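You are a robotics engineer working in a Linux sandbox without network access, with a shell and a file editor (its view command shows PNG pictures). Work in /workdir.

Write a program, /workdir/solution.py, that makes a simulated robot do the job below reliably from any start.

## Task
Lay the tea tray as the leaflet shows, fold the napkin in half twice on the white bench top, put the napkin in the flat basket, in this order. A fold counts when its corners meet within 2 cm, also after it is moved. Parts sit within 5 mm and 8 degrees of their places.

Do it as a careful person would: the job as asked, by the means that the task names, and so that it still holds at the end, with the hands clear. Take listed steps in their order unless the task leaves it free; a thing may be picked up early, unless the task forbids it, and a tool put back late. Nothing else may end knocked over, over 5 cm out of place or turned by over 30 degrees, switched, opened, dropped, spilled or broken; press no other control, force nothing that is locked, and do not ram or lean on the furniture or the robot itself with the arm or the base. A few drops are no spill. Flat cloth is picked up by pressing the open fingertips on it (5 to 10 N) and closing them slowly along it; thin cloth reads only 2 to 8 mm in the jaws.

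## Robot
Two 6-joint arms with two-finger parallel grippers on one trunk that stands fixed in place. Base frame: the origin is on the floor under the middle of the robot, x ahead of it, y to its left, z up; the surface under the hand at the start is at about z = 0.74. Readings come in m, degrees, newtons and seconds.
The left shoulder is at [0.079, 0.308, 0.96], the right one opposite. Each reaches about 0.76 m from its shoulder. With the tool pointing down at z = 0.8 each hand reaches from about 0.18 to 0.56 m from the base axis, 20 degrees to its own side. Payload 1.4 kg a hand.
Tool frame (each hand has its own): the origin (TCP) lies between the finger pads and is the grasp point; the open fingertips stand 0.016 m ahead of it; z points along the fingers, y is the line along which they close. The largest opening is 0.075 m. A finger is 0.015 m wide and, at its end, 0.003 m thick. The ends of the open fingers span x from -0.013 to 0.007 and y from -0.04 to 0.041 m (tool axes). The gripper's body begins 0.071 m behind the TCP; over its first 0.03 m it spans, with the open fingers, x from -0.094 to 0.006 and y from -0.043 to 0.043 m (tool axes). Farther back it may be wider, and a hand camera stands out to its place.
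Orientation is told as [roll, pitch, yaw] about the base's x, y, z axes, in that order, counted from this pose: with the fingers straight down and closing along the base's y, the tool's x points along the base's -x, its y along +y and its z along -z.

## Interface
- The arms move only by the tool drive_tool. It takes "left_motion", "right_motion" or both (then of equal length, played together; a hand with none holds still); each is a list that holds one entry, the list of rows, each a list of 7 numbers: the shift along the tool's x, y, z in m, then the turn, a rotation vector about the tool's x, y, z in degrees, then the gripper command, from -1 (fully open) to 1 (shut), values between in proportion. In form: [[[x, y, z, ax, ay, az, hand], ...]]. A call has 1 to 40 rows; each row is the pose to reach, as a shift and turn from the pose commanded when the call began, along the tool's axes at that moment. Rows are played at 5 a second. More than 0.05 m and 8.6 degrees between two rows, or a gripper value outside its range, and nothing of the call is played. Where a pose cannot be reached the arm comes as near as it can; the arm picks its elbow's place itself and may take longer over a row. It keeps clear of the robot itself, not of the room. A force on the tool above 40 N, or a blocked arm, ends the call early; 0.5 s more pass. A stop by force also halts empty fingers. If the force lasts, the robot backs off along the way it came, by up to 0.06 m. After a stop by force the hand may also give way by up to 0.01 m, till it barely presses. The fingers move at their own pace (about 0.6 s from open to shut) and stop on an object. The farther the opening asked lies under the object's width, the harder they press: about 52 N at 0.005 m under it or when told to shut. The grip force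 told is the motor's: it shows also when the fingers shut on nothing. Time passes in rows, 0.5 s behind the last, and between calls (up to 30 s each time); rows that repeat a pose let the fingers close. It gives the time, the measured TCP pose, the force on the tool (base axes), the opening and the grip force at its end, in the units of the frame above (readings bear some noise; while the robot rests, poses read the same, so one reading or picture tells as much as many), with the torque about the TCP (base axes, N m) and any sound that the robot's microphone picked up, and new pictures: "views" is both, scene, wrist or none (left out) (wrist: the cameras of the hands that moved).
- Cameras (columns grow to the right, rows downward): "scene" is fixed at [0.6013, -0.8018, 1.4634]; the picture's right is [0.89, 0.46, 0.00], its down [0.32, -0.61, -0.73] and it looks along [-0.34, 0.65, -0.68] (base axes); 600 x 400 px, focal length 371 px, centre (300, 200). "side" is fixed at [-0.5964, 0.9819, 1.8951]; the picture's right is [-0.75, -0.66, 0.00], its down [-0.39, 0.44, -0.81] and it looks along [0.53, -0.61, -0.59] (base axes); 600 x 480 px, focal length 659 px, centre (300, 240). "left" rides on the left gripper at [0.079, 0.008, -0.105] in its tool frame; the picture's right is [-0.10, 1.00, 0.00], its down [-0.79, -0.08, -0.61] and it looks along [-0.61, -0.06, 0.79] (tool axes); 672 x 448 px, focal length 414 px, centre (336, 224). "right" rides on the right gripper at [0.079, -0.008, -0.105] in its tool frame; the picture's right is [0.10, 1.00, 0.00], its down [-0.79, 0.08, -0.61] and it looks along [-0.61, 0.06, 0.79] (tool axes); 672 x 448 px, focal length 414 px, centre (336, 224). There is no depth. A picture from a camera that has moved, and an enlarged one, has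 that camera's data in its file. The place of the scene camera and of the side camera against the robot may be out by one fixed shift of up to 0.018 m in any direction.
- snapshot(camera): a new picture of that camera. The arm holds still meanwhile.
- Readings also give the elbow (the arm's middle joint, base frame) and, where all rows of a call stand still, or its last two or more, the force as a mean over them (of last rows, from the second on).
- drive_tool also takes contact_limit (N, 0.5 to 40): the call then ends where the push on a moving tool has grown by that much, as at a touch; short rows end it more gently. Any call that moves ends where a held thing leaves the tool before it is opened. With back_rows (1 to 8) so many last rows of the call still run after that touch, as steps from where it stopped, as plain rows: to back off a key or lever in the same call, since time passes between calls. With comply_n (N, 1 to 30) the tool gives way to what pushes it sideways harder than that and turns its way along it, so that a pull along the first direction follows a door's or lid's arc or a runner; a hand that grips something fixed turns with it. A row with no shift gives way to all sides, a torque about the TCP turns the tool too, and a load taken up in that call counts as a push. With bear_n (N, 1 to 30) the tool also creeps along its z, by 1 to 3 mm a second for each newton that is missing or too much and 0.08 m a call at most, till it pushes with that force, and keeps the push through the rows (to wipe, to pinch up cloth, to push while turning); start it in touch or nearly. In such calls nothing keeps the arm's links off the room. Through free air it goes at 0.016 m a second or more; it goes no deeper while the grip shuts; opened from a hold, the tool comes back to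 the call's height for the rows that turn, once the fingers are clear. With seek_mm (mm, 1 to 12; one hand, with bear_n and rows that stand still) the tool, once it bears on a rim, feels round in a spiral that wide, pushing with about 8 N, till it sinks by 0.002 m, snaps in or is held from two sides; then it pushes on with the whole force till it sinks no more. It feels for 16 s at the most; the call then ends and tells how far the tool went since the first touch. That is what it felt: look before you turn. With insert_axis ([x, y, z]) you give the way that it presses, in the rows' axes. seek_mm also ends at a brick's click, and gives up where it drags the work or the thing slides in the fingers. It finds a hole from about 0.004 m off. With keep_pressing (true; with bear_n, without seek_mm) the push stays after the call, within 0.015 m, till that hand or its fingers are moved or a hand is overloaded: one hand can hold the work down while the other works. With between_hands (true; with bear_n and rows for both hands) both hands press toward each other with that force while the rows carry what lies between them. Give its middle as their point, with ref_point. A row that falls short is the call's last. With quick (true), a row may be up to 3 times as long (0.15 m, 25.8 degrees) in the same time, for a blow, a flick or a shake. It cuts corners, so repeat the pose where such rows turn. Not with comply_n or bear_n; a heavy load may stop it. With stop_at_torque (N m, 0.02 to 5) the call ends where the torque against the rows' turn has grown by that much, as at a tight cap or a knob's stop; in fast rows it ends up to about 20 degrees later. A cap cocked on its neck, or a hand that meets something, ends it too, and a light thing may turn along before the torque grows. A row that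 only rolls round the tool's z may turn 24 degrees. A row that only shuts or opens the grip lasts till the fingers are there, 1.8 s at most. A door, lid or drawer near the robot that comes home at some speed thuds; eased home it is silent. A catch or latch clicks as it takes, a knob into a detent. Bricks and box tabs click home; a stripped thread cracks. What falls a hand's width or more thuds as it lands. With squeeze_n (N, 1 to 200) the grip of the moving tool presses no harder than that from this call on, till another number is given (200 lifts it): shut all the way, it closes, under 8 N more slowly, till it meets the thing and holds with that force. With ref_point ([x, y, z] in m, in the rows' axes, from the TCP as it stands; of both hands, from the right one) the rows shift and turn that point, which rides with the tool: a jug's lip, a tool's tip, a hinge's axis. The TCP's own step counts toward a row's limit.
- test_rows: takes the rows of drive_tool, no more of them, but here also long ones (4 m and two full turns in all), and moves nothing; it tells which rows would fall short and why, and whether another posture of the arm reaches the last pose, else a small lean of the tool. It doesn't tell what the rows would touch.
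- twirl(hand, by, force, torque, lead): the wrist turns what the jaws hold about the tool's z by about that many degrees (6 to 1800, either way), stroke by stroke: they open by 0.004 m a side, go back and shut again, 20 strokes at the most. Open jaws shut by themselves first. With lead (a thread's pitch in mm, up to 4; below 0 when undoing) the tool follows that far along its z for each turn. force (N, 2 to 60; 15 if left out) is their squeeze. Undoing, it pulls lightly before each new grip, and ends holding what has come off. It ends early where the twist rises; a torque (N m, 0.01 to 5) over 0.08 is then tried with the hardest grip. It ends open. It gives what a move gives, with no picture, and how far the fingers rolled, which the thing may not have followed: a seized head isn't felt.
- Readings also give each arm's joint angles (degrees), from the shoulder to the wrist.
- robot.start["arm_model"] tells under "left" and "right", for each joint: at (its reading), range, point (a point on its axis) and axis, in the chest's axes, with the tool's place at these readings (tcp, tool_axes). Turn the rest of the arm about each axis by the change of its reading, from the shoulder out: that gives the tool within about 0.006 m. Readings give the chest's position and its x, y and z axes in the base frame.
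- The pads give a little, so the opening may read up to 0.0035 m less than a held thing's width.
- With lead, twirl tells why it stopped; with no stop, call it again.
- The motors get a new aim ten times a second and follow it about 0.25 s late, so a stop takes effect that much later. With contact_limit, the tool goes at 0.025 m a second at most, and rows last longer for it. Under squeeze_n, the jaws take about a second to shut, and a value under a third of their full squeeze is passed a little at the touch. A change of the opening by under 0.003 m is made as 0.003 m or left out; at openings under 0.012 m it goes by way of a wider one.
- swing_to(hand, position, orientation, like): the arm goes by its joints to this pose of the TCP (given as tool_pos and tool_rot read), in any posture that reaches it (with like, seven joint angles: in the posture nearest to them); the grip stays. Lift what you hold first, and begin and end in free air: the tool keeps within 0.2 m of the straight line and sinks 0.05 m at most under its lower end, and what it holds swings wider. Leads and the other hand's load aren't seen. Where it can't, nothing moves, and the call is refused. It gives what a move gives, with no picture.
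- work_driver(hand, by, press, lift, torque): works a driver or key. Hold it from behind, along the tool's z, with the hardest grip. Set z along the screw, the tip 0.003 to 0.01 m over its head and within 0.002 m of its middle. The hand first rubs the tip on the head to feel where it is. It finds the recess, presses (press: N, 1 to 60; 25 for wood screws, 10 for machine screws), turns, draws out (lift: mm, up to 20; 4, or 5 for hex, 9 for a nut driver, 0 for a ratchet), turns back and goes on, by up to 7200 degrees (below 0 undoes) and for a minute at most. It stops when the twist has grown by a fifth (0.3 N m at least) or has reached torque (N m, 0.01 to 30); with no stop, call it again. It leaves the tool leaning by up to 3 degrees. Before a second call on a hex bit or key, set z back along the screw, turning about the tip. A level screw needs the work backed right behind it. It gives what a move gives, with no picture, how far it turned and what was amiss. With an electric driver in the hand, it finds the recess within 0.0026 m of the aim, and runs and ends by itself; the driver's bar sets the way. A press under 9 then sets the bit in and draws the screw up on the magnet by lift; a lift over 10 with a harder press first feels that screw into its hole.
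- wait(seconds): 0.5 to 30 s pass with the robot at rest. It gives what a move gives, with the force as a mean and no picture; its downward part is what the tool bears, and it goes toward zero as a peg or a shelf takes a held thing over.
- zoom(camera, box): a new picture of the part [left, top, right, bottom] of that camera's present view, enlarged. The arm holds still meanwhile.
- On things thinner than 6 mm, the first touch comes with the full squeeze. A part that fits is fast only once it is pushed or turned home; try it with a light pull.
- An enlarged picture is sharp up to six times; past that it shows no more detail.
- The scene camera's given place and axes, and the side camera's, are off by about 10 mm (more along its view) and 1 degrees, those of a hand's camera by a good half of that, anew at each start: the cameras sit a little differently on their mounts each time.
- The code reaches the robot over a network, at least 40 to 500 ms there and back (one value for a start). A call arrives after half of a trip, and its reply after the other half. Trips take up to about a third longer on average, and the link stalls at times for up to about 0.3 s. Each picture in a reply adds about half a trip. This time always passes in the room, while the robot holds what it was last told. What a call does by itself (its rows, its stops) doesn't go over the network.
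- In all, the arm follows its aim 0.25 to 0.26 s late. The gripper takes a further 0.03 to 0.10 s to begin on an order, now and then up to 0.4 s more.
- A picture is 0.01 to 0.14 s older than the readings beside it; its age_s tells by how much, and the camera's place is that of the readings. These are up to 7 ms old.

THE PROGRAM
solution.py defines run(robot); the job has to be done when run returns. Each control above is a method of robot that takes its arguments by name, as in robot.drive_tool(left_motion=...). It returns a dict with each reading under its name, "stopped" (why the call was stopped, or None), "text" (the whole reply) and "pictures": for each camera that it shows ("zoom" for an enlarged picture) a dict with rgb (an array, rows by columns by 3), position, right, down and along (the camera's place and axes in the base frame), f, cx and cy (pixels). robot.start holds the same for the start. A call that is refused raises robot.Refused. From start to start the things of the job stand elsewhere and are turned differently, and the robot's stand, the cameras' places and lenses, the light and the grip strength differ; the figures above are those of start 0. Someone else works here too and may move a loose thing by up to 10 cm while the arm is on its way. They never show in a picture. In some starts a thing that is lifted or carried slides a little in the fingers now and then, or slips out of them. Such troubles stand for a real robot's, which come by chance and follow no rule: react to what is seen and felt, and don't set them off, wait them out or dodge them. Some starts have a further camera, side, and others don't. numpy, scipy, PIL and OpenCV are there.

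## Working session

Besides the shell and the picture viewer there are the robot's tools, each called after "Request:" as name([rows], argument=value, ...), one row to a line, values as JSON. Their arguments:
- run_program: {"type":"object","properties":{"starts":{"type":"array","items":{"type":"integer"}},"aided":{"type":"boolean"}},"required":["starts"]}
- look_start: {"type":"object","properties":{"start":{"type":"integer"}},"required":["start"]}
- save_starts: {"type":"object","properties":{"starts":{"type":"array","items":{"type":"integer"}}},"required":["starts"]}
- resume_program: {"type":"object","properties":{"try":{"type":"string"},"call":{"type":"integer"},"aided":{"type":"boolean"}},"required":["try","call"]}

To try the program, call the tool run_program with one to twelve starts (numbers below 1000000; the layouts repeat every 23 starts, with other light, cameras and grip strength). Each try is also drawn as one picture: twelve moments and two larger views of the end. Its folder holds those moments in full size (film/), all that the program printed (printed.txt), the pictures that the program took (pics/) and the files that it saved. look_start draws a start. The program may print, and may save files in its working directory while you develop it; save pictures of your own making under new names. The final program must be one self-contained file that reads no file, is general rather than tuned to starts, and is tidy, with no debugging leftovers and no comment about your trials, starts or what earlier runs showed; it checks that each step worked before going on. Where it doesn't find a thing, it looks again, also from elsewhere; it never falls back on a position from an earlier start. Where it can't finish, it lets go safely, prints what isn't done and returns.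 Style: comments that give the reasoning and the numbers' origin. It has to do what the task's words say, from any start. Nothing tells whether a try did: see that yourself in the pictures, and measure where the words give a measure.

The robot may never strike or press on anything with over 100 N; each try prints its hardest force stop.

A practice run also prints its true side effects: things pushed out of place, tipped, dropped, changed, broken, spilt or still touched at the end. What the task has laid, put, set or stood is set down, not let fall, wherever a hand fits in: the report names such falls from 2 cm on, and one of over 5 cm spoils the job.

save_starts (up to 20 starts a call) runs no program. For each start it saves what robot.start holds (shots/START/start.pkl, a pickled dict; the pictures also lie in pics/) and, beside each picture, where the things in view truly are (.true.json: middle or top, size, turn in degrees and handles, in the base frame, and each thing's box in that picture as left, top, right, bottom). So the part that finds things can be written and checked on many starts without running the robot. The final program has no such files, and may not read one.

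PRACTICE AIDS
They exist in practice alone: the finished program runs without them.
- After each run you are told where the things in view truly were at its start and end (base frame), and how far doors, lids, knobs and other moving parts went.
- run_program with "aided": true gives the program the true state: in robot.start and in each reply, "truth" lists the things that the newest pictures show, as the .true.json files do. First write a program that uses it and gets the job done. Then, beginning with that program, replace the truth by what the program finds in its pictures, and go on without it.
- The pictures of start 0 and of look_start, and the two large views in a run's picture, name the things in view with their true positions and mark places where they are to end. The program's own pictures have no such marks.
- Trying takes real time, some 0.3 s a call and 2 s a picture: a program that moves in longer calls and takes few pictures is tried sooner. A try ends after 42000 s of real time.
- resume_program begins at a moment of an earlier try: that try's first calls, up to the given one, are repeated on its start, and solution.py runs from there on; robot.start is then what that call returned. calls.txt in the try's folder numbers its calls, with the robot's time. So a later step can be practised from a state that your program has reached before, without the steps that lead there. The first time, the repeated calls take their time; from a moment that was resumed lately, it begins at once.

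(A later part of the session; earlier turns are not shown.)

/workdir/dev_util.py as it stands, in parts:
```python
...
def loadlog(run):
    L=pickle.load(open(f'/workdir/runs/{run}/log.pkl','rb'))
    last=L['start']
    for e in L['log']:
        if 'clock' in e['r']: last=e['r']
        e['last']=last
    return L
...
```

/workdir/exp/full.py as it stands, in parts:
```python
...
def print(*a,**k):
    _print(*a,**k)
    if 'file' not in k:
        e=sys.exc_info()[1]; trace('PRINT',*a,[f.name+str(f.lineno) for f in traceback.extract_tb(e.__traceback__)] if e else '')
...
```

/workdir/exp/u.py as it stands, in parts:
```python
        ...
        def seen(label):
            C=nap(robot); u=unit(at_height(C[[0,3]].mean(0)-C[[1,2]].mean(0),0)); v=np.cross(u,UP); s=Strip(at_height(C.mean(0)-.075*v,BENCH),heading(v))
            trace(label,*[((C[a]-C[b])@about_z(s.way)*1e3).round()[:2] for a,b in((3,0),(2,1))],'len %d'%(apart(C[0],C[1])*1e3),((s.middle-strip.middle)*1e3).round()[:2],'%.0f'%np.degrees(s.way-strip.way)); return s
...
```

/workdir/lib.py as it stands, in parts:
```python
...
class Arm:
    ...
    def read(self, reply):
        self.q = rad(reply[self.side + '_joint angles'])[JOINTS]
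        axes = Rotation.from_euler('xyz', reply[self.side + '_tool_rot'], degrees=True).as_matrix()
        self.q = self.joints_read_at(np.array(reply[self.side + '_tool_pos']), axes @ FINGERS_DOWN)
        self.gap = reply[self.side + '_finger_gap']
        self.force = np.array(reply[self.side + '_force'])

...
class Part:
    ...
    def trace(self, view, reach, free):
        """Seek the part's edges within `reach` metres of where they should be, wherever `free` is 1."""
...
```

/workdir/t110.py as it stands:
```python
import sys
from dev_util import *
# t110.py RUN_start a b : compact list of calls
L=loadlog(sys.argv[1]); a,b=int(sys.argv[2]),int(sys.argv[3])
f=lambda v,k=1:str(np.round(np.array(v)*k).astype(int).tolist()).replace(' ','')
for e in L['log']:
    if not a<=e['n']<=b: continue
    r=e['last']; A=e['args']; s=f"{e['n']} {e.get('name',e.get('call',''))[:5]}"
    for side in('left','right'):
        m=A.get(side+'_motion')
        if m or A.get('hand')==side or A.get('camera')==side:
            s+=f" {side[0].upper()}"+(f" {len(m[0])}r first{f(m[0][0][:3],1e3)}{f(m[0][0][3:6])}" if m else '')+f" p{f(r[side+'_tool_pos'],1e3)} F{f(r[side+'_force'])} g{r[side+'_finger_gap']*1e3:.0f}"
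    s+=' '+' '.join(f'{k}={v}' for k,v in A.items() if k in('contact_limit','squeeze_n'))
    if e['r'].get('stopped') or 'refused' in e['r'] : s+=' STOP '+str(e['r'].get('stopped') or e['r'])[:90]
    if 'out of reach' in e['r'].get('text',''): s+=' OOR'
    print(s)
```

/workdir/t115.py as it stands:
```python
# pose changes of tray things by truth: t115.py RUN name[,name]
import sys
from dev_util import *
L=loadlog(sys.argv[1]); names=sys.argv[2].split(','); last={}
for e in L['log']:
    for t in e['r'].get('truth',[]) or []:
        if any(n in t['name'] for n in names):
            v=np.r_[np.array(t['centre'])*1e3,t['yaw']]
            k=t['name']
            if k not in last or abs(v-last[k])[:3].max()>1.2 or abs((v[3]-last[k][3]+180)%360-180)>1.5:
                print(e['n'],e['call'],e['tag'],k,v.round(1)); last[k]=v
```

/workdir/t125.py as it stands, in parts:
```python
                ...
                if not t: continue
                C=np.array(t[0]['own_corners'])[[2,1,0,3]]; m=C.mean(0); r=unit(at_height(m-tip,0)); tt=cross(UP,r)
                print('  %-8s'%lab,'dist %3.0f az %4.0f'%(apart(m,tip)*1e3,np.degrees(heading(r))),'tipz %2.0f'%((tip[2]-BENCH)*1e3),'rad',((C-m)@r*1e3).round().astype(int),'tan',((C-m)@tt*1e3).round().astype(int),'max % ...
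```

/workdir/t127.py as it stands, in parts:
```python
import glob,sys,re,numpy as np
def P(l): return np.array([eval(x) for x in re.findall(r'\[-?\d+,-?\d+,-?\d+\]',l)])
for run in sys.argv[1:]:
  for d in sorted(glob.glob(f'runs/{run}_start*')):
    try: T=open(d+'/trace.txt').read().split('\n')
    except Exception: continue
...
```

```bash
cd /workdir && cat > t128.py <<'E'
import sys,glob
from dev_util import *
first=True
for run in sys.argv[1:]:
  for d in sorted(glob.glob(f'runs/{run}_start*')):
    L=loadlog(d[5:]); rows=[l.split() for l in open(d+'/trace.txt')]; out=d[5:].replace('_start','/'); seen=set()
    for w in rows:
        if len(w)>2 and w[1] in('lower','down','low','packet') and w[1] not in seen and (w[1]=='lower' or 'lower' in seen):
            seen.add(w[1]); n=int(w[0])
            for k in ([n-2,n-1,n,n+1,n+2] if w[1]=='low' else [n]):
                t=[t for t in L['log'][k-1]['last'].get('truth',[]) if t['name']=='napkin']
                if not t: continue
                t=t[0]
                if first: print(t); first=False
                C=np.array(t['own_corners'])[[2,1,0,3]]
                if w[1]=='lower':
                    sh=[x for x in rows if len(x)>3 and x[1]=='SHEET' and int(x[0])<n][-1]; a=np.radians(float(sh[3])); u=np.array([np.sin(a),-np.cos(a),0]); v=np.array([np.cos(a),np.sin(a),0]); c0=C[:2].mean(0); z0=C[:2,2].min()-.001
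                out+=f" |{w[1][:3] if k==n else ''} top{(t['top_z']-z0)*1e3:3.0f} b{(C[:2].mean(0)-c0)@u*1e3:3.0f} t{(C[2:].mean(0)-c0)@u*1e3:3.0f},{(C[2:,2].mean()-z0)*1e3:2.0f}"
    print(out)
E
python3 t128.py 047 046 | cut -c1-700
```

```text
{'name': 'napkin', 'centre': [0.44, -0.103, 0.766], 'corners': [[0.445, 0.012, 0.745], [0.321, -0.071, 0.741], [0.4, -0.195, 0.743], [0.538, -0.134, 0.758]], 'top_z': 0.857, 'own_corners': [[0.502, -0.033, 0.834], [0.445, 0.012, 0.745], [0.454, 0.0, 0.741], [0.497, -0.042, 0.833]], 'lies_open': 0.31}
047/211 |low top117 b  0 t 63,93 |dow top 46 b  0 t  3,28 | top 33 b  0 t  4,28 | top 33 b  0 t  4,28 |low top 23 b  2 t -7,18 | top 23 b  1 t-14,22 | top 22 b  1 t-20, 2 |pac top 22 b  1 t-20, 2
047/236 |low top121 b  0 t 57,99 |dow top 53 b  2 t  3,28 | top 38 b  2 t  3,30 | top 33 b  2 t  3,30 |low top 26 b  2 t  1,22 | top 29 b  2 t  4,24 | top 23 b  2 t -2, 3 |pac top 23 b  2 t -2, 3
047/239 |low top114 b  0 t 49,91 |dow top 47 b -2 t 19,26 | top 49 b -2 t 19,26 | top 48 b -2 t 18,26 |low top 47 b -7 t 11,20 | top 44 b -8 t  3,19 | top 43 b-11 t -8, 2 |pac top 43 b-11 t -8, 2
047/245 |low top115 b  0 t 52,99 |dow top 42 b -1 t  3,30 | top 38 b -2 t  3,30 | top 38 b -1 t  3,29 |low top 28 b -3 t -1,20 | top 29 b -3 t -1,22 | top 20 b -3 t -6, 2 |pac top 20 b -3 t -6, 2
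047/247 |low top113 b  0 t 56,91 |dow top 45 b  0 t  5,28 | top 43 b  0 t  5,28 | top 37 b  0 t  5,28 |low top 27 b -8 t -7,16 | top 27 b -7 t-13,22 | top 25 b -7 t-29,22 |pac top 25 b -7 t-29,22
047/248 |low top115 b  0 t 56,86 |dow top 47 b  0 t 14,26 | top 37 b  0 t 14,26 | top 35 b  0 t 14,26 |low top 26 b -2 t  5,18 | top 22 b -2 t -2,20 | top 22 b -2 t -9,14 |pac top 22 b -2 t -9,14
047/251 |low top119 b  0 t 66,93 |dow top 48 b  0 t -0,26 | top 36 b  0 t -0,26 | top 36 b  0 t -0,26 |low top 27 b  3 t -1,18 | top 28 b  3 t -3,23 | top 22 b  3 t -9, 2 |pac top 22 b  3 t -9, 2
047/252 |low top118 b  0 t 59,90 |dow top 48 b  0 t 14,28 | top 42 b  0 t 14,28 | top 38 b  0 t 14,28 |low top 28 b -3 t  0,17 | top 27 b -3 t -5,21 | top 21 b -3 t-15, 3 |pac top 21 b -3 t-15, 3
047/254 |low top119 b  0 t 67,91 |dow top 51 b -1 t  2,23 | top 47 b -1 t  1,22 | top 31 b -1 t  1,22 |low top 24 b -2 t  2,16 | top 26 b -2 t  1,21 | top 19 b -2 t -2, 5 |pac top 19 b -2 t -2, 5
047/256 |low top117 b  0 t 52,96 |dow top 49 b  0 t 10,30 | top 38 b  0 t 10,30 | top 35 b  0 t 10,30 |low top 25 b -0 t  1,21 | top 24 b -2 t -6,22 | top 21 b -2 t-12, 2 |pac top 21 b -2 t-12, 2
047/261 |low top106 b  0 t 49,93 |dow top 40 b -1 t -3,22 | top 30 b -1 t -3,21 | top 30 b -1 t -3,21 |low top 25 b -3 t -6,14 | top 25 b -3 t -3,18 | top 16 b -3 t -6, 2 |pac top 16 b -3 t -6, 2
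047/263 |low top116 b  0 t 55,93 |dow top 46 b -2 t-18,24 | top 39 b -2 t-18,24 | top 30 b -2 t-18,24 |low top 28 b -3 t-18,18 | top 28 b -4 t-20,20 | top 28 b -4 t-23, 2 |pac top 28 b -4 t-23, 2
046/209 |low top118 b  0 t 56,94 |dow top 52 b  0 t 13,24 | top 39 b  0 t 13,24 | top 32 b  0 t 13,24 |low top 24 b -3 t  3,17 | top 22 b -3 t -1,18 | top 22 b -3 t -5, 2 |pac top 22 b -3 t -5, 2
046/210 |low top113 b  0 t 63,95 |dow top 47 b -0 t  2,27 | top 45 b -0 t  2,27 | top 32 b -0 t  2,27 |low top 23 b -2 t  1,18 | top 23 b -2 t -0,20 | top 19 b -2 t -4, 2 |pac top 19 b -2 t -4, 2
046/211
046/212 |low top117 b  0 t 73,95 |dow top 46 b  0 t -0,28 | top 40 b  0 t -1,28 | top 32 b  0 t -1,27 |low top 22 b -1 t -2,18 | top 25 b -1 t -3,22 | top 19 b -1 t -7, 2 |pac top 19 b -1 t -7, 2
046/230 |low top114 b  0 t 66,93 |dow top 51 b -3 t -1,26 | top 47 b -3 t -1,26 | top 37 b -3 t -1,26 |low top 37 b -4 t -2,17 | top 38 b -4 t -1,26 | top 38 b -4 t -8, 2 |pac top 38 b -4 t -8, 2
046/232 |low top116 b  0 t 72,94 |dow top 47 b -0 t 10,26 | top 32 b -0 t  9,26 | top 32 b -0 t  9,26 |low top 24 b -2 t -1,16 | top 24 b -3 t -7,22 | top 21 b -3 t-12, 3 |pac top 21 b -3 t-12, 3
046/235 |low top121 b  0 t 53,95 |dow top 49 b  0 t  2,28 | top 44 b  0 t  2,28 | top 33 b  0 t  2,28 |low top 23 b -0 t  1,18 | top 26 b -0 t  0,22 | top 17 b -1 t -5, 3 |pac top 17 b -1 t -5, 3
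046/239 |low top115 b  0 t 57,91 |dow top 47 b  0 t 15,27 | top 39 b  0 t 15,27 | top 32 b  0 t 15,27 |low top 25 b -1 t  3,16 | top 21 b -2 t -2,16 | top 21 b -2 t -6, 3 |pac top 21 b -2 t -6, 3
046/242 |low top119 b  0 t 54,97 |dow top 48 b -0 t  1,28 | top 42 b -0 t  1,28 | top 34 b -0 t  1,28 |low top 24 b -1 t -0,19 | top 27 b -1 t -1,24 | top 23 b -1 t -6, 3 |pac top 23 b -1 t -6, 3
046/245 |low top111 b  0 t 66,89 |dow top 45 b  0 t  5,18 |pac top 20 b -0 t  3, 4 | top 37 b264 t282, 6 | top 36 b207 t219,18 |low top 36 b206 t218,19 | top 37 b206 t218,19 | top 37 b206 t218,19
046/247 |low top115 b  0 t 65,92 |dow top 45 b -0 t  2,27 | top 40 b -0 t  2,27 | top 35 b -0 t  2,27 |low top 25 b -1 t -0,18 | top 25 b -1 t -3,20 | top 19 b -1 t -6, 2 |pac top 19 b -1 t -6, 2
046/250 |low top118 b  0 t 63,88 |dow top 46 b  0 t  2,16 |pac top 22 b  0 t -1, 3 | top 25 b289 t298,16 | top 27 b277 t286,17 |low top 28 b277 t286,18 | top 28 b277 t286,18 | top 30 b277 t286,18
```

```bash
cd /workdir && cat > t129.py <<'E'
import sys,glob,re
from dev_util import *
def P(l): return np.array([eval(x) for x in re.findall(r'\[-?\d+,-?\d+,-?\d+\]',l)])
R=[]
for run in sys.argv[1:]:
  for d in sorted(glob.glob(f'runs/{run}_start*')):
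    g={}
    try: T=open(d+'/trace.txt').read().split('\n')
    except Exception: continue
    for l in T:
        w=l.split()
        if len(w)>2 and w[1] in('hang','drawn','apex','lower','down','low','packet') and 'packet' not in g and len(P(l))>=4: g[w[1]]=P(l)
    if 'packet' not in g or 'low' not in g or 'apex' not in g: continue
    a=g['apex']; p=g['packet']; lo=g['low']; off=lambda p:(p[2:4].mean(0)-p[:2].mean(0))
    R.append([a[2:4,0].mean()-a[:2,0].mean(),a[2:4,2].mean(),g['drawn'][2:4,2].mean(),g['drawn'][:2,0].mean(),a[:2,0].mean(),g['lower'][:2,0].mean()-a[:2,0].mean(),off(lo)[0],off(p)[0],(p[0]-p[1])[0],(p[3]-p[2])[0],a[2:4,1].mean()-a[:2,1].mean()])
    print(d[5:].replace('_start','/'),'du %3.0f z %3.0f | drawn z %3.0f u %3.0f apexu %3.0f back %3.0f| offlow %3.0f offpk %3.0f 12 %3.0f 43 %3.0f dv %3.0f'%tuple(R[-1]))
R=np.array(R); ok=(abs(R[:,8])<20)&(abs(R[:,7])<30)
print(np.corrcoef(R[ok].T)[7].round(2)); print(np.corrcoef(R[ok].T)[8].round(2))
E
python3 t129.py 047 046 045 044 042 | cut -c1-200
```

```text
047/211 du 144 z 148 | drawn z 247 u -14 apexu  -6 back   3| offlow  -9 offpk -21 12  15 43  11 dv  24
047/236 du 156 z 157 | drawn z 250 u -22 apexu -20 back   4| offlow  -1 offpk  -5 12   5 43  15 dv  26
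047/239 du 124 z 143 | drawn z 242 u  10 apexu   8 back   0| offlow  18 offpk  -4 12   0 43   3 dv  26
047/245 du 127 z 154 | drawn z 251 u  14 apexu   8 back   0| offlow   2 offpk  -2 12  10 43  12 dv  -7
047/247 du 132 z 144 | drawn z 240 u  -6 apexu  -0 back   4| offlow   1 offpk -22 12  18 43   4 dv  10
047/248 du 160 z 141 | drawn z 232 u -20 apexu -26 back   4| offlow   7 offpk  -7 12   9 43   5 dv  34
047/251 du 144 z 146 | drawn z 242 u  -6 apexu  -9 back   2| offlow  -4 offpk -12 12   8 43  10 dv  17
047/252 du 137 z 144 | drawn z 244 u  -3 apexu  -4 back   4| offlow   4 offpk -11 12   7 43   9 dv  12
047/254 du 140 z 144 | drawn z 241 u  -3 apexu  -9 back   1| offlow   4 offpk   0 12   8 43   8 dv  10
047/256 du 150 z 152 | drawn z 248 u -12 apexu -15 back   3| offlow   1 offpk -10 12  12 43  10 dv  26
047/261 du 128 z 148 | drawn z 244 u  14 apexu   8 back   2| offlow  -2 offpk  -4 12  14 43   9 dv   1
047/263 du 136 z 150 | drawn z 246 u  -8 apexu  -0 back   4| offlow -15 offpk -19 12  43 43  11 dv  13
046/209 du 154 z 147 | drawn z 244 u -12 apexu -18 back   1| offlow   7 offpk  -2 12   6 43  12 dv  16
046/210 du 144 z 152 | drawn z 246 u   0 apexu  -8 back   3| offlow   3 offpk  -1 12   5 43   9 dv  16
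046/212 du 155 z 152 | drawn z 247 u -24 apexu -22 back   6| offlow  -2 offpk  -6 12   7 43   8 dv  23
046/230 du 144 z 142 | drawn z 246 u  -6 apexu -10 back   0| offlow   1 offpk  -3 12   7 43   7 dv   6
046/232 du 154 z 150 | drawn z 245 u -18 apexu -18 back   4| offlow   2 offpk  -8 12   6 43  10 dv  11
046/235 du 153 z 151 | drawn z 245 u -12 apexu -16 back   6| offlow   1 offpk  -4 12   4 43   8 dv  26
046/239 du 149 z 146 | drawn z 238 u  -9 apexu -15 back   0| offlow   4 offpk  -4 12   4 43   8 dv  24
046/242 du 155 z 151 | drawn z 247 u -22 apexu -21 back   6| offlow   0 offpk  -6 12   5 43  12 dv  28
046/247 du 140 z 136 | drawn z 248 u  -2 apexu  -6 back   0| offlow   1 offpk  -5 12   7 43   5 dv   2
045/210 du 137 z 152 | drawn z 248 u  -1 apexu  -3 back   3| offlow   4 offpk   0 12   2 43   8 dv   8
045/211 du 160 z 146 | drawn z 240 u -19 apexu -21 back   2| offlow  14 offpk   8 12  -7 43  22 dv  26
045/230 du 138 z 140 | drawn z 244 u -10 apexu  -5 back   0| offlow  13 offpk  10 12  11 43   0 dv   6
045/232 du 154 z 151 | drawn z 246 u -18 apexu -18 back   3| offlow   1 offpk  -8 12   4 43   8 dv   8
045/235 du 158 z 150 | drawn z 246 u -20 apexu -21 back   4| offlow   1 offpk  -3 12   5 43  11 dv  34
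045/239 du 148 z 142 | drawn z 238 u -10 apexu -14 back   2| offlow   6 offpk  -2 12   0 43   6 dv  22
045/242 du 148 z 153 | drawn z 248 u -10 apexu -12 back   6| offlow  -1 offpk  -4 12   8 43   3 dv  13
045/245 du 142 z 150 | drawn z 246 u  -6 apexu  -8 back   0| offlow  -4 offpk  -9 12   5 43   9 dv  12
045/247 du 130 z 135 | drawn z 246 u  -1 apexu   4 back   0| offlow   4 offpk   0 12   4 43   6 dv  -4
045/250 du 154 z 140 | drawn z 238 u -28 apexu -22 back   3| offlow   7 offpk   3 12  -1 43  11 dv  26
044/230 du 130 z 152 | drawn z 251 u  18 apexu   9 back  -1| offlow   6 offpk   1 12  -9 43  23 dv   2
044/232 du 119 z 152 | drawn z 246 u   9 apexu  24 back   0| offlow   6 offpk   7 12  -1 43   1 dv   6
044/235 du 134 z 151 | drawn z 246 u  20 apexu  12 back   2| offlow  -6 offpk -10 12  10 43  12 dv   2
044/236 du 150 z 154 | drawn z 248 u  -4 apexu  -5 back   5| offlow  -1 offpk  -2 12   9 43  10 dv  15
044/239 du 164 z 142 | drawn z 238 u -30 apexu -29 back   7| offlow  13 offpk   9 12   1 43   3 dv  10
044/250 du 132 z 145 | drawn z 240 u   3 apexu   2 back   6| offlow   5 offpk  -1 12   5 43   7 dv  -2
042/207 du 142 z 144 | drawn z 244 u -17 apexu -12 back   4| offlow  -1 offpk  -8 12   6 43   8 dv  16
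042/209 du 153 z 154 | drawn z 247 u -16 apexu -17 back   6| offlow   3 offpk  -8 12   3 43   6 dv  16
042/210 du 141 z 152 | drawn z 249 u  -2 apexu  -6 back   4| offlow   6 offpk   1 12   3 43   9 dv   4
042/211 du 150 z 149 | drawn z 245 u  -8 apexu -12 back   0| offlow   7 offpk  -2 12   8 43  10 dv   8
042/212 du 130 z 142 | drawn z 242 u  -3 apexu   2 back   6| offlow   2 offpk   2 12   0 43   4 dv  32
[-0.01 -0.16 -0.09  0.02  0.03 -0.14  0.68  1.   -0.62 -0.03 -0.12]
[-0.06  0.02  0.05  0.02  0.03  0.08 -0.52 -0.62  1.   -0.32 -0.15]
```

```bash
cd /workdir && python3 t115.py 047_start248 basket | tail -12; tail -22 runs/047_start248/trace.txt | cut -c1-170; python3 t115.py 047_start256 teapot | tail -22
```

```text
473 corner [297,148,2] [295,145,1] [2,155,33] [10,149,36] seen [4,149,37] off 4
478 slow 2.1
480 hang [10,111,16] [5,109,21] [12,152,297] [15,141,298] 2.0 2.0 
482 over [-52,105,14] [-58,108,20] [-69,155,301] [-65,144,301] 2.0 2.0 
483 drawn [-16,110,1] [-24,112,2] [26,155,232] [30,144,233] 2.0 2.0 
484 apex [-21,115,1] [-30,114,2] [133,154,140] [135,143,142] 2.0 2.0 
488 lower [-16,116,1] [-26,116,2] [32,134,86] [36,124,86] seen [-19,114,0] off 3
489 down [-2,-1,-13] [-11,0,-12] [7,6,12] [7,-5,12] at [-14,118,14] MAX 30 2.0 2.0 
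492 low [1,-2,-9] [-8,-2,-7] [3,7,8] [4,-4,8] at [-20,112,10] MAX 20 2.0 20.2 
498 CLOTH [0.163,0.154] [0.404,-0.15,0.74] 36 0.98
498 ===== away clock 934 real 3231
500 LANDMARK Basket [0.5,-2.5,2.2] -0.2
500 packet [8,0,-7] [-1,2,-6] [-6,4,6] [-1,-6,6] at [10,152,8] MAX 19 74.7 74.6 154
504 unmoved 478 0.004 [-2.,4.,0.] 0.0029
516 slow 3.2
520 gripped [8,1,-5] [-2,2,-4] [-9,3,3] [3,-6,7] at [17,152,6] MAX 18 74.7 2.6 
522 entry [1,-4,-2] [-2,5,-2] [0,14,-1] [1,-14,5] at [134,223,3] MAX 28 74.7 2.3 
524 in [0,-4,-2] [-2,5,-2] [1,12,-2] [0,-13,6] at [55,47,3] MAX 26 74.7 2.3 
530 CLOTH [0.156,0.151] [0.367,-0.445,0.74] -1 1.0
530 PRINT All done. 
535 basket [0,-4,-2] [-2,5,-2] [2,12,-2] [0,-12,6] at [56,49,3] MAX 25 74.7 74.6 
535 ===== end clock 1005 real 3707
105 drive_tool teapot clay teapot [363. 351. 781.   3.]
175 drive_tool lid teapot lid [ 533. -457.  753.   -7.]
176 drive_tool lid teapot lid [ 532. -456.  775.   -7.]
177 drive_tool lid teapot lid [ 538. -458.  782.   -7.]
179 drive_tool lid teapot lid [290. -44. 784. -37.]
181 drive_tool lid teapot lid [290. -43. 766. -37.]
182 drive_tool lid teapot lid [289. -46. 764. -37.]
183 drive_tool lid teapot lid [289. -47. 759. -37.]
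184 drive_tool lid teapot lid [289. -47. 757. -37.]
186 drive_tool lid teapot lid [289. -46. 754. -37.]
199 drive_tool lid teapot lid [288. -48. 754. -36.]
200 drive_tool lid teapot lid [287. -47. 778. -36.]
201 drive_tool lid teapot lid [286. -46. 781. -36.]
203 drive_tool lid teapot lid [344. 338. 841.   9.]
205 drive_tool lid teapot lid [344. 339. 833.   9.]
206 drive_tool lid teapot lid [343. 337. 832.   9.]
207 drive_tool lid teapot lid [346. 337. 833.   9.]
212 drive_tool lid teapot lid [344. 337. 832.   9.]
214 drive_tool lid teapot lid [344. 337. 825.   9.]
217 drive_tool lid teapot lid [344. 337. 823.   9.]
301 drive_tool cup clay teapot [360. 347. 781.  11.]
301 drive_tool cup teapot lid [343. 332. 823.  17.]Traceback (most recent call last):
  File "/workdir/t115.py", line 8, in <module>
    v=np.r_[np.array(t['centre'])*1e3,t['yaw']]
                     ~^^^^^^^^^^
KeyError: 'centre'
```

```bash
cd /workdir && cat src/50_room.py | sed -n 1,130p
```

```text
# ---------------------------------------------------------------- keeping clear

def finger_balls():
    """Balls (x, y, z, radius) that fill one finger, in the tool frame with y from its inner face."""
    balls = []
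    for z in (0.014, 0.008, 0.001, -0.008, -0.019, -0.032, -0.047, -0.062):
        radius = np.interp(z, [-0.07, -0.051, -0.013, 0.016], [0.026, 0.021, 0.007, 0.003]) / 2
        far = np.interp(z, [-0.065, -0.033, 0.001, 0.016], [-0.09, -0.048, -0.018, -0.0054])
        count = int((0.006 - far) / max(2.5 * radius, 0.008)) + 1
        balls += [(x, radius, z, radius) for x in np.linspace(far + radius, 0.006 - radius, count)]
    return np.array(balls)


FINGER_BALLS = finger_balls()
OPEN_FINGERS = np.vstack([(FINGER_BALLS + [0, FULL_GAP / 2, 0, 0]) * [1, side, 1, 1] for side in (1, -1)])
# The gripper's body, the wrist behind it (0.044 off the TCP) and the camera's rod, with some room to spare.
HAND_BALLS = np.array([(x, y, -0.09, 0.022) for x in (-0.076, -0.044, -0.012) for y in (-0.028, 0, 0.028)]
                      + [(-0.044, 0, z, 0.04) for z in (-0.125, -0.16, -0.2)]
                      + [(x, 0, -0.116, 0.012) for x in (0.005, 0.025, 0.045, 0.065)])
# The slab that carries the shoulders, as the robot's own reach test bounds it.
SLAB_FRONT, SLAB_TOP, SLAB_HALF = 0.15, 0.85, 0.52
# From the camera toward the middle of what the fingers leave free of its picture (tool axes).
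SIGHT_LINE = np.array([-0.454, 0.0, 0.891])
RISES = (0, 0.008, 0.016, 0.028, 0.042, 0.06, 0.085, 0.12, 0.16)


def arm_balls(arm, q, gap):
    """Balls that fill the arm from its elbow on: (centres, radii), the fingers' first."""
    place, axes, joints = arm.true_chain(q)
    finger = FINGER_BALLS + [0, gap / 2, 0, 0]
    camera = np.r_[arm.mount - 0.009 * arm.mount_axes[:, 2], 0.017]
    hand = np.vstack([finger, finger * [1, -1, 1, 1], HAND_BALLS, camera])
    motor = joints[5] + 0.065 * unit(cross(cross(axes[:, 2], joints[4] - joints[5]), axes[:, 2])) + 0.03 * -axes[:, 2]
    links = np.vstack([motor, np.linspace(joints[3], joints[2], 6), np.linspace(joints[2], joints[1], 6)[1:4]])
    return np.vstack([place + hand[:, :3] @ axes.T, links]), np.r_[hand[:, 3], np.full(len(links), 0.045)]


def rim_points(landmark, half, top):
    """Points along the top of a landmark's rectangular rim."""
    t = np.linspace(-1, 1, 60)
    square = np.vstack([np.c_[t, 0 * t + side][:, ::way] for side in (-1, 1) for way in (-1, 1)])
    return np.c_[landmark.place[:2] + square * half @ landmark.axes[:2, :2].T, np.full(len(square), top)]


class Room:
    """What is known to stand on the bench, and the ways round it."""

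    def __init__(self, body):
        self.body, self.parts = body, []
        self.tray = self.basket = None
        self.leaflet = Leaflet([0.63, 0.0, BENCH], 0.0, 1.0)
        self.unknown = 0.08        # up to this height anything may stand, till the parts are found
        self.label_known = False   # whether the tin's turn has been read off an edge of its label
        self.cloth = None          # the napkin's outline as it was last seen
        self.napkin = None         # a frame in the middle of where the napkin should be now

    def others(self, part):
        return [other for other in self.parts if other is not part]

    def note_label(self, tin, view, others=()):
        self.label_known |= read_label(tin, view, others, guess=not self.label_known)

    def gauge(self, arm, near=(), alone=False, touching=False, margin=0.0):
        """A function that tells the least distance of the arm (posture, opening) from everything.

        The parts in `near` are being worked on and may come 8 mm closer; the others count as `margin` larger.
        `alone` leaves the other arm out, and `touching` lets the fingers come down on the bench.
        """
        others = [part for part in self.parts if part not in near and part is not arm.load]
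        skins = [[part.at(part.kind.shape.skin) for part in parts] for parts in (near, others)]
        # A load may slide down in the fingers on its way, so it counts the rims as higher.
        rims = [rim_points(thing, half, top + 0.008 * bool(arm.load)) for thing, half, top
                in ((self.tray, TRAY_HALF, TRAY_RIM), (self.basket, BASKET_HALF, BASKET_RIM)) if thing]
        trees = [(cKDTree(np.vstack(points)), allowance) for points, allowance in zip(skins + [rims], (0.008, -margin, 0.0)) if points]
        other = self.body.other(arm)
        other_centres, other_radii = arm_balls(other, other.goal, other.jaws)
        fingers, ground = 2 * len(FINGER_BALLS), BENCH + self.unknown
        load = arm.load and arm.held[0] + arm.load.kind.shape.skin[::3] @ arm.held[1].T

        def clearance(q, gap):
            centres, radii = arm_balls(arm, q, gap)
            distances = [] if alone else [(cdist(centres, other_centres) - radii[:, None] - other_radii).min() - 0.01]
            centres, radii = centres[:-3], radii[:-3]
            distances.append((centres[fingers:, 2] - radii[fingers:]).min() - ground)
            distances += [] if touching else [centres[:, 2].min() - ground + 0.012]
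            if load is not None:
                place, axes = arm.pose(q)
                centres, radii = np.vstack([centres, place + load @ axes.T]), np.r_[radii, np.zeros(len(load))]
            for gaps in (from_trunk(centres), self.leaflet.distance(centres),
                         *(tree.query(centres, distance_upper_bound=0.1)[0] + more for tree, more in trees)):
                distances.append((gaps - radii).min())
            # The robot refuses to bring the camera or the open fingers near its trunk, and goes by its readings in that.
            place, axes = arm.chain(q)[:2]
            guarded = np.vstack([OPEN_FINGERS, np.r_[MOUNTS[arm.side][0], 0.006]])
            return min(*distances, (from_trunk(place + guarded[:, :3] @ axes.T) - guarded[:, 3]).min() - 0.02)
        return clearance

    def route(self, arm, goal, gap, near=()):
        """Postures from where the arm is to `goal` that keep clear, or None.

        A part may slip from the fingers, so it stays upright and as low as it can: each 25 mm
        above its lower end counts as much as going the way once more.
        """
        clearance = self.gauge(arm, near)
        ends = [(arm.pose(q)[0], clearance(q, gap) - 0.002) for q in (arm.goal, goal)]

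        def clear(q):
            # 15 mm all round, or what the two ends leave while the hand is near them.
            return q is not None and clearance(q, gap) > min(
                0.015, *(space + 0.1 * apart(arm.pose(q)[0], end) for end, space in ends))
        best, least = None, np.inf
        for bow in (0, 0.04, -0.04, 0.08, -0.08, 0.13, -0.13, 0.2, -0.2):
            stations = sweep(arm, arm.goal, goal, bow)
            places = np.array([place for place, _, _ in stations])
            steps = np.linalg.norm(np.gradient(places, axis=0), axis=1) + 1e-3
            rises, cost = [], steps.sum()
            for step, (place, axes, seed) in zip(steps, stations):
                if cost < least:
                    rises.append(next((rise for rise in RISES if clear(drawn_in(arm, place + rise * UP, axes, seed))), np.inf))
                    cost += step * rises[-1] / (0.025 if arm.load else 0.2)
            if cost < least:
                track = over_rises(arm, stations, rises, goal)
                if track and all(map(clear, track)):
                    best, least = track, cost
        return best

    def follow(self, arm, track, step=0.04, gap=None, **options):
        """Move through postures in free air."""
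        if not self.body.play({arm: paced(arm, track, step)}, None if gap is None else {arm: gap}, **options):
            self.body.renew_aim(arm)
```

```bash
cd /workdir && cat > t130.py <<'E'
import sys
from dev_util import *
L=loadlog(sys.argv[1]); last=None
for e in [dict(n=0,last=L['start'],call='start')]+L['log']:
    for t in e['last'].get('truth',[]):
        if sys.argv[2] in t['name']:
            s=str({k:v for k,v in t.items() if k not in('box',)})
            if s!=last: print(e['n'],e['call'],s[:260])
            last=s
print(L['marks'])
E
python3 t130.py 047_start248 basket | tail; tail -12 runs/047_start248/printed.txt | cut -c1-400; python3 t110.py 047_start248 520 535
```

```text
531 swing_to {'name': 'flat basket', 'centre': [0.33, -0.602, 0.754], 'size': [0.195, 0.195, 0.028], 'yaw': -84.0, 'tilt': 0, 'foot_top_z': [0.74, 0.768]}
532 drive_tool {'name': 'napkin basket', 'top': [0.33, -0.602, 0.744], 'size': [0.187, 0.187], 'yaw': -84.0}
532 drive_tool {'name': 'flat basket', 'centre': [0.33, -0.602, 0.754], 'size': [0.195, 0.195, 0.028], 'yaw': -84.0, 'tilt': 0, 'foot_top_z': [0.74, 0.768]}
533 swing_to {'name': 'napkin basket', 'top': [0.33, -0.602, 0.744], 'size': [0.187, 0.187], 'yaw': -84.0}
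533 swing_to {'name': 'flat basket', 'centre': [0.33, -0.602, 0.754], 'size': [0.195, 0.195, 0.028], 'yaw': -84.0, 'tilt': 0, 'foot_top_z': [0.74, 0.768]}
534 drive_tool {'name': 'napkin basket', 'top': [0.33, -0.602, 0.744], 'size': [0.187, 0.187], 'yaw': -84.0}
534 drive_tool {'name': 'flat basket', 'centre': [0.33, -0.602, 0.754], 'size': [0.195, 0.195, 0.028], 'yaw': -84.0, 'tilt': 0, 'foot_top_z': [0.74, 0.768]}
535 drive_tool {'name': 'napkin basket', 'top': [0.33, -0.602, 0.744], 'size': [0.187, 0.187], 'yaw': -84.0}
535 drive_tool {'name': 'flat basket', 'centre': [0.33, -0.602, 0.754], 'size': [0.195, 0.195, 0.028], 'yaw': -84.0, 'tilt': 0, 'foot_top_z': [0.74, 0.768]}
[(np.float64(0.3522302119661523), np.float64(0.15056195703931885), np.float64(4.816520732101816)), (np.float64(0.3819415419773642), np.float64(-0.42364753067075234), np.float64(-0.11844480324516679))]
All done.
520 drive L 21r first[15,-5,-14][-2,1,-3] p[213,574,1033] F[-2,1,1] g75 
521 drive R 3r first[-4,4,-15][1,-1,-1] p[400,-237,772] F[5,-1,-3] g2 
522 drive R 10r first[4,-4,-3][-1,-3,4] p[427,-330,800] F[4,-2,-1] g2 
523 drive R 22r first[8,-9,-8][1,1,0] p[316,-498,777] F[2,-2,-1] g2 
524 drive R 2r first[1,0,8][1,0,0] p[314,-491,769] F[2,-5,1] g2 
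525 drive R 7r first[-3,4,-5][0,-1,0] p[321,-474,772] F[6,-4,-3] g40 
526 drive R 7r first[-2,-5,-12][1,0,0] p[321,-492,818] F[1,0,-2] g40 
527 drive R 6r first[3,20,-8][1,2,2] p[294,-381,968] F[2,-2,0] g75 
528 snaps R p[294,-381,968] F[2,-2,0] g75 
529 drive R 8r first[-11,-1,1][0,0,4] p[374,-418,967] F[-5,2,-3] g75 
530 snaps R p[374,-418,967] F[-5,2,-3] g75 
531 swing L p[214,574,1034] F[0,1,0] g75 
532 drive L 1r first[0,0,0][0,0,0] p[214,574,1034] F[0,0,0] g75 
533 swing R p[374,-418,968] F[0,0,0] g75 
534 drive R 1r first[0,0,0][0,0,0] p[374,-418,968] F[1,0,1] g75 
535 drive R 7r first[-10,-16,-7][-2,-1,-1] p[210,-561,1024] F[2,-2,2] g75 
```

```bash
cd /workdir && python3 t130.py 047_start256 "clay teapot" | cut -c1-150; sed -n '/^def check_teapot/,$p' src/70_tray.py; grep -n -i -E "teapot|PRINT|STOP" runs/047_start256/trace.txt | head -20 | cut -c1-200
```

```text
0 start {'name': 'clay teapot', 'centre': [0.518, 0.174, 0.773], 'size': [0.134, 0.119, 0.066], 'yaw': -8.0, 'tilt': 0, 'foot_top_z': [0.74, 0.806]}
90 drive_tool {'name': 'clay teapot', 'centre': [0.519, 0.174, 0.773], 'size': [0.134, 0.119, 0.066], 'yaw': -8.0, 'tilt': 0, 'foot_top_z': [0.74, 0.8
91 drive_tool {'name': 'clay teapot', 'centre': [0.514, 0.179, 0.786], 'size': [0.134, 0.119, 0.066], 'yaw': -8.0, 'tilt': 2, 'foot_top_z': [0.75, 0.8
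92 drive_tool {'name': 'clay teapot', 'centre': [0.519, 0.177, 0.799], 'size': [0.134, 0.119, 0.066], 'yaw': -8.0, 'tilt': 1, 'foot_top_z': [0.765, 0.
94 drive_tool {'name': 'clay teapot', 'centre': [0.363, 0.343, 0.807], 'size': [0.134, 0.119, 0.066], 'yaw': 3.0, 'tilt': 1, 'foot_top_z': [0.773, 0.8
96 drive_tool {'name': 'clay teapot', 'centre': [0.364, 0.351, 0.789], 'size': [0.134, 0.119, 0.066], 'yaw': 2.0, 'tilt': 1, 'foot_top_z': [0.754, 0.8
97 drive_tool {'name': 'clay teapot', 'centre': [0.361, 0.35, 0.786], 'size': [0.134, 0.119, 0.066], 'yaw': 2.0, 'tilt': 0, 'foot_top_z': [0.753, 0.82
98 drive_tool {'name': 'clay teapot', 'centre': [0.364, 0.351, 0.787], 'size': [0.134, 0.119, 0.066], 'yaw': 2.0, 'tilt': 0, 'foot_top_z': [0.753, 0.8
99 drive_tool {'name': 'clay teapot', 'centre': [0.364, 0.351, 0.788], 'size': [0.134, 0.119, 0.066], 'yaw': 2.0, 'tilt': 1, 'foot_top_z': [0.753, 0.8
101 drive_tool {'name': 'clay teapot', 'centre': [0.363, 0.351, 0.787], 'size': [0.134, 0.119, 0.066], 'yaw': 3.0, 'tilt': 1, 'foot_top_z': [0.753, 0.
102 drive_tool {'name': 'clay teapot', 'centre': [0.363, 0.349, 0.787], 'size': [0.134, 0.119, 0.066], 'yaw': 3.0, 'tilt': 1, 'foot_top_z': [0.753, 0.
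103 drive_tool {'name': 'clay teapot', 'centre': [0.363, 0.349, 0.787], 'size': [0.134, 0.119, 0.066], 'yaw': 2.0, 'tilt': 1, 'foot_top_z': [0.753, 0.
104 drive_tool {'name': 'clay teapot', 'centre': [0.364, 0.351, 0.783], 'size': [0.134, 0.119, 0.066], 'yaw': 2.0, 'tilt': 0, 'foot_top_z': [0.749, 0.
105 drive_tool {'name': 'clay teapot', 'centre': [0.363, 0.351, 0.781], 'size': [0.134, 0.119, 0.066], 'yaw': 3.0, 'tilt': 0, 'foot_top_z': [0.748, 0.
106 drive_tool {'name': 'clay teapot', 'centre': [0.363, 0.35, 0.781], 'size': [0.134, 0.119, 0.066], 'yaw': 2.0, 'tilt': 0, 'foot_top_z': [0.748, 0.8
108 drive_tool {'name': 'clay teapot', 'centre': [0.363, 0.35, 0.781], 'size': [0.134, 0.119, 0.066], 'yaw': 2.0, 'tilt': 0, 'foot_top_z': [0.748, 0.8
162 drive_tool {'name': 'clay teapot', 'centre': [0.364, 0.35, 0.781], 'size': [0.134, 0.119, 0.066], 'yaw': 3.0, 'tilt': 0, 'foot_top_z': [0.748, 0.8
301 drive_tool {'name': 'clay teapot', 'centre': [0.36, 0.347, 0.781], 'size': [0.134, 0.119, 0.066], 'yaw': 11.0, 'tilt': 0, 'foot_top_z': [0.748, 0.
[(np.float64(0.3087424582991267), np.float64(0.2866408290040266), np.float64(4.776378716775409)), (np.float64(0.34670951707827374), np.float64(-0.3662
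def check_teapot(room, seat):
    """See that the teapot, which is to take a part, is still in its own seat, or bring it back with what it holds."""
    inside = [part for part in hosts(room, seat) if part is not seat.host]
    room.parts = [part for part in room.parts if part not in inside]
    try:
        find_again(room, seat.host)
        if apart(seat.host.place, room.tray.ring(TEAPOT_SEAT.ring)) > 0.008:
            bring(room, seat.host, TEAPOT_SEAT)
    finally:
        for part in inside:
            part.place = at_height(seat.host.place, part.place[2])
        room.parts += inside


def bring(room, part, seat):
    """Move a part to its seat, hop by hop, till a picture shows it sitting right."""
    seatings, troubles, lost, views = 0, 0, False, []
    for _ in range(14):
        try:
            if lost:
                back_off(room)
                was_moved(room, room.tray)
                find_again(room, part)
                if seat.host and part.place[2] < TRAY_RIM:
                    check_teapot(room, seat)
            lost = False
            if views or np.linalg.norm(part.place - seat_pose(room, part, seat).place) < 0.012:
                seatings += 1
                views = chain(views, looks_at(room, part.middle, (0, 50, -50), 0, 0.24))
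                if sits_right(room, part, seat, views, min(0.55 + 0.12 * seatings, 0.9)):
                    return
            if part.kind is TIN:
                find_label(room, part)
            hop, final = plan_hop(room, part, seat)
            if not hop:
                draw_near(room, part)
                lost = True
                continue
            trace('HOP', part.kind.name, hop.arm.side, final, round(hop.cost, 1), hop.spot.place.round(3),
                  [(int(np.degrees(heading(a[:, 1]))) - 90, int(np.degrees(np.arccos(-a[2, 2])) + .5)) for a in (hop.pick_axes, hop.put_axes)])
            views = []
            if pick_up(room, part, hop):
                # The seat may have been moved, unless the tray has just been looked at after trouble.
                put_down(room, part, hop, seat if final else None, final and not troubles)
                views = [room.body.look(hop.arm)] if final else []
        except Trouble as trouble:
            print(f'Trying again: {trouble}.')
            troubles, lost, views = troubles + 1, True, []
            if troubles > 5:
                break
    raise Trouble(f'the {part.kind.name} could not be put in its place')


def lay_tray(room):
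    """The leaflet's steps: teapot, strainer, lid, tin, and the three cups."""
    teapot, tin, *cups, lid, strainer = room.parts
    bring(room, teapot, TEAPOT_SEAT)
    # The flange (35 mm up) rests on the neck (66 mm); the fingertips reach 8 mm below it.
    bring(room, strainer, Seat(host=teapot, offset=0.031 * UP, hover=0.046, drop=0.009))
    # The lid's rim (6 mm up) rests on the flange's top (36.5 mm).
    bring(room, lid, Seat(host=teapot, offset=strainer.place - teapot.place + 0.0305 * UP, hover=0.02))
    bring(room, tin, Seat(1, turned=True))
    # From the left to the right, so that no cup has to be carried over another.
    cups.sort(key=lambda cup: -cup.place[1])
    for cup, ring in zip(cups, sorted((2, 3, 4), key=lambda ring: -room.tray.ring(ring)[1])):
        bring(room, cup, Seat(ring))


8:82 HOP teapot left True 1.0 [0.341,0.334,0.748] [(70, 0), (78, 0)]
9:85 look teapot 0.7 [-4.3,3.5,-2.8]
10:87 look teapot 0.72 [1.3,1.5,0.8]
11:90 grip teapot 0.0576 [-0.3,0.2,3.5]
20:110 CHECK teapot 0.88 [1.8,2.,2.3] 0.0 0.4
72:239 PRINT Trying again: the place of the tin is not where it was. ['bring1937', 'put_down1778']
101:308 PRINT Trying again: the place of the cup is not where it was. ['bring1937', 'put_down1778']
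204:619 PRINT Trying again: the hands do not reach the folded napkin. ['work_napkin2828', 'stow2805']
208:635 PRINT Trying again: the hands do not reach the folded napkin. ['work_napkin2828', 'stow2805']
212:651 PRINT Trying again: the hands do not reach the folded napkin. ['work_napkin2828', 'stow2805']
214:657 PRINT Giving up: four attempts did not do it. ['run2856', 'g2965', 'put_napkin_away2847', 'work_napkin2836']
215:657 PRINT Not done: putting the napkin in the basket. 
```

```bash
cd /workdir && python3 t130.py 047_start248 "flat basket" | cut -c1-150; sed -n '92,104p' runs/047_start256/trace.txt | cut -c1-220; python3 t110.py 047_start256 292 303;  python3 t130.py 047_start256 "tea tray" | cut -c1-150
```

```text
0 start {'name': 'flat basket', 'centre': [0.38, -0.426, 0.754], 'size': [0.195, 0.195, 0.028], 'yaw': -98.0, 'tilt': 0, 'foot_top_z': [0.74, 0.768]}
523 drive_tool {'name': 'flat basket', 'centre': [0.33, -0.601, 0.754], 'size': [0.195, 0.195, 0.028], 'yaw': -84.0, 'tilt': 0, 'foot_top_z': [0.74, 0
525 drive_tool {'name': 'flat basket', 'centre': [0.33, -0.602, 0.754], 'size': [0.195, 0.195, 0.028], 'yaw': -84.0, 'tilt': 0, 'foot_top_z': [0.74, 0
[(np.float64(0.3522302119661523), np.float64(0.15056195703931885), np.float64(4.816520732101816)), (np.float64(0.3819415419773642), np.float64(-0.4236
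287 HOP cup left True 0.8 [0.246,0.358,0.748] [(60, 0), (60, 0)]
289 look cup 0.85 [-6.2,7.,-7.4]
293 look cup 0.73 [0.4,-0.6,3.8]
297 grip cup 0.0528 [0.9,1.2,0.2]
300 load 0.68 [-0.6,-0.5,1.5] [0.4,0.2,-0.]
302 load 0.98 [1.6,2.3,-3.7] [-0.2,0.,-0.]
302 ring [2.5,6.6,-1.7] 
305 load 0.98 [1.8,2.2,-3.8] [-0.2,-0.2,-0.]
305 ring [2.5,6.7,-3.6] 
308 PRINT Trying again: the place of the cup is not where it was. ['bring1937', 'put_down1778']
310 load 0.96 [1.7,2.4,-3.4] [-0.1,0.1,-0.]
312 load 0.82 [1.2,1.3,-2.5] [-0.1,0.5,-0.]
316 before [1.5,0.4,9.2]
292 drive L 1r first[-2,-3,0][1,0,-1] p[513,341,812] F[-2,0,0] g75 
293 snaps L p[513,341,812] F[-2,0,0] g75 
294 drive L 7r first[3,2,6][0,0,0] p[512,338,782] F[1,0,1] g75 
295 drive L 1r first[-3,3,0][0,0,1] p[511,341,779] F[-6,-1,2] g75 
296 drive L 1r first[-1,-3,-6][0,0,0] p[513,340,782] F[1,0,0] g75 
297 drive L 2r first[0,0,0][0,0,0] p[514,341,782] F[2,0,1] g53 squeeze_n=20
298 drive L 4r first[-3,-3,-16][1,-1,0] p[513,341,806] F[-4,-1,-2] g53 
299 drive L 1r first[4,2,-1][0,1,-1] p[513,339,809] F[-1,0,-1] g53 
300 snaps L p[513,339,809] F[-1,0,-1] g53 
301 drive L 18r first[-9,7,1][1,0,0] p[247,362,816] F[3,2,-2] g53 
302 snaps L p[247,362,816] F[3,2,-2] g53 
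303 drive L 3r first[0,4,9][-1,1,0] p[249,368,796] F[2,-2,1] g53 
0 start {'name': 'tea tray', 'centre': [0.308, 0.285, 0.748], 'size': [0.24, 0.2, 0.016], 'yaw': -87.0, 'tilt': 0, 'foot_top_z': [0.74, 0.756]}
[(np.float64(0.3087424582991267), np.float64(0.2866408290040266), np.float64(4.776378716775409)), (np.float64(0.34670951707827374), np.float64(-0.3662
```

```bash
cd /workdir && sed -n 130,214p src/50_room.py; sed -n '/^def was_moved/,/^def [a-z]/p' src/60_survey.py
```

```text
            self.body.renew_aim(arm)
            raise Trouble(f'the {arm.side} arm was stopped on its way')

    def go(self, arm, goal, gap=FULL_GAP, near=()):
        """Take the empty hand to a posture; False if there is no clear way."""
        track = self.route(arm, goal, max(gap, arm.jaws), near)
        if track:
            self.follow(arm, track, gap=gap)
        return bool(track)

    def park(self, arm):
        """Take the hand up and out to its own side."""
        goal = arm.solve(np.array([0.22, 0.55 * arm.sign, 1.02]), hand_axes(0.9 * arm.sign, 0.3))
        if abs(goal - arm.goal).max() > 0.2 and not self.go(arm, goal):
            raise Trouble(f'no way to take the {arm.side} arm aside')

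    def peer(self, arm, spot, yaw, tilt, distance):
        """A picture of a spot, from as near to this direction (degrees) and distance as can be, or None."""
        clearance = self.gauge(arm)
        options = product((0, 15, -15, 35, -35), (0, 8, -8, 16, 26, 36), (1, 0.88, 1.12, 0.76, 1.3))
        for swing, lean, share in sorted(options, key=lambda o: abs(o[0]) / 2 + abs(o[1]) + 60 * abs(o[2] - 1)):
            axes = hand_axes(rad(yaw + swing), rad(tilt + lean))
            goal = arm.solve(spot - axes @ (share * distance * SIGHT_LINE + arm.mount), axes)
            try:
                if goal is not None and arm.elbow(goal) > EASY_ELBOW and clearance(goal, FULL_GAP) > 0.02 and self.go(arm, goal):
                    return self.body.look(arm)
            except Trouble:
                break
        return None


def from_trunk(points):
    """Distance of points from the slab and the two shoulder posts on it."""
    x, y, z = points.T
    beyond = np.maximum(np.c_[x - SLAB_FRONT, abs(y) - SLAB_HALF, z - SLAB_TOP], 0)
    return np.minimum(np.linalg.norm(beyond, axis=1), np.maximum(np.hypot(x - 0.06, abs(y) - 0.3) - 0.06, z - 1.02))


def drawn_in(arm, place, axes, seed):
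    """The posture for a pose; where reach runs out, the hand draws back toward the shoulder. None if that fails."""
    there = arm.pose(seed)
    if np.allclose(there[0], place, atol=1e-4) and np.allclose(there[1], axes, atol=1e-3):
        return seed
    back = -flat(arm.bearing(place)[0])
    postures = (arm.solve(place + by * back, axes, seed) for by in (0, 0.008, 0.02, 0.04, 0.07, 0.11))
    return next((q for q in postures if q is not None and arm.elbow(q) > min(arm.elbow(seed), EASY_ELBOW) - 0.03), None)


def lifted(arm, q, z):
    """Postures that raise the TCP to a height, as far as it will go."""
    (place, axes), track = arm.pose(q), [q]
    for height in np.linspace(place[2], z, int((z - place[2]) / 0.015) + 2)[1:] if z > place[2] + 0.002 else ():
        higher = drawn_in(arm, at_height(place, height), axes, track[-1])
        track += [] if higher is None else [higher]
    return track


def sweep(arm, start, end, bow):
    """Stations (place, axes, posture near it) on the joints' way, bowed aside in a half ellipse that deep."""
    p, far = arm.pose(start)[0], arm.pose(end)[0]
    aside = flat(heading(far - p) + np.pi / 2)
    count = int(max((np.linalg.norm(far - p) + 2 * abs(bow)) / 0.02, abs(end - start).max() / 0.12)) + 3
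    stations = []
    for angle in np.linspace(0, np.pi, count):
        q = start + (end - start) * (angle / np.pi + (1 - np.cos(angle)) / 2) / 2
        place, axes = arm.pose(q)
        if arm.load:
            place, axes = at_height(place, min(p[2], far[2])), arm.upright(axes)
        stations.append((place + bow * np.sin(angle) * aside, axes, q))
    return stations


def over_rises(arm, stations, rises, goal):
    """A track, in steps of 0.06 rad at most, that passes each station and its neighbours that high up, or None."""
    index = np.arange(len(rises))
    heights = np.array([place[2] for place, _, _ in stations]) + rises
    heights[[0, -1]] = np.maximum(heights[[0, -1]], [arm.pose(q)[0][2] for q in (arm.goal, goal)])
    if arm.load or max(rises) > 0:
        heights = (heights - 0.025 * np.maximum(abs(index - index[:, None]) - 1, 0)).max(axis=1)
    corners = [drawn_in(arm, at_height(place, z), axes, seed) for (place, axes, seed), z in zip(stations, heights)]
    if any(q is None for q in corners):
        return None
    return filled(lifted(arm, arm.goal, heights[0]) + corners[1:-1] + lifted(arm, goal, heights[-1])[::-1], 0.06)


def was_moved(room, landmark):
    """Look whether someone has moved the tray or the basket; if so, note where it is now."""
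    for view in looks_at(room, landmark.place, (0, 45, -45, 90, -90), 0, 0.36):
        for sighting in sightings_of(landmark, [view.without(room.parts)], 40):
            axes = view.axes @ sighting.seen.axes.T
            place, yaw = view.place - axes @ sighting.seen.place, heading(axes[:, 0])
            trace('LANDMARK', type(landmark).__name__, ((place - landmark.place) * 1e3).round(1), round(np.degrees(wrapped(yaw - landmark.yaw)), 1))
            if apart(place, landmark.place) < 0.008 and abs(wrapped(yaw - landmark.yaw)) < rad(3):
                return False
            note_move(room, landmark, place, yaw)
            return True
    trace('LANDMARK unseen')
    return False


def fit_agreeing(arm, sightings, landmark, worst):
```

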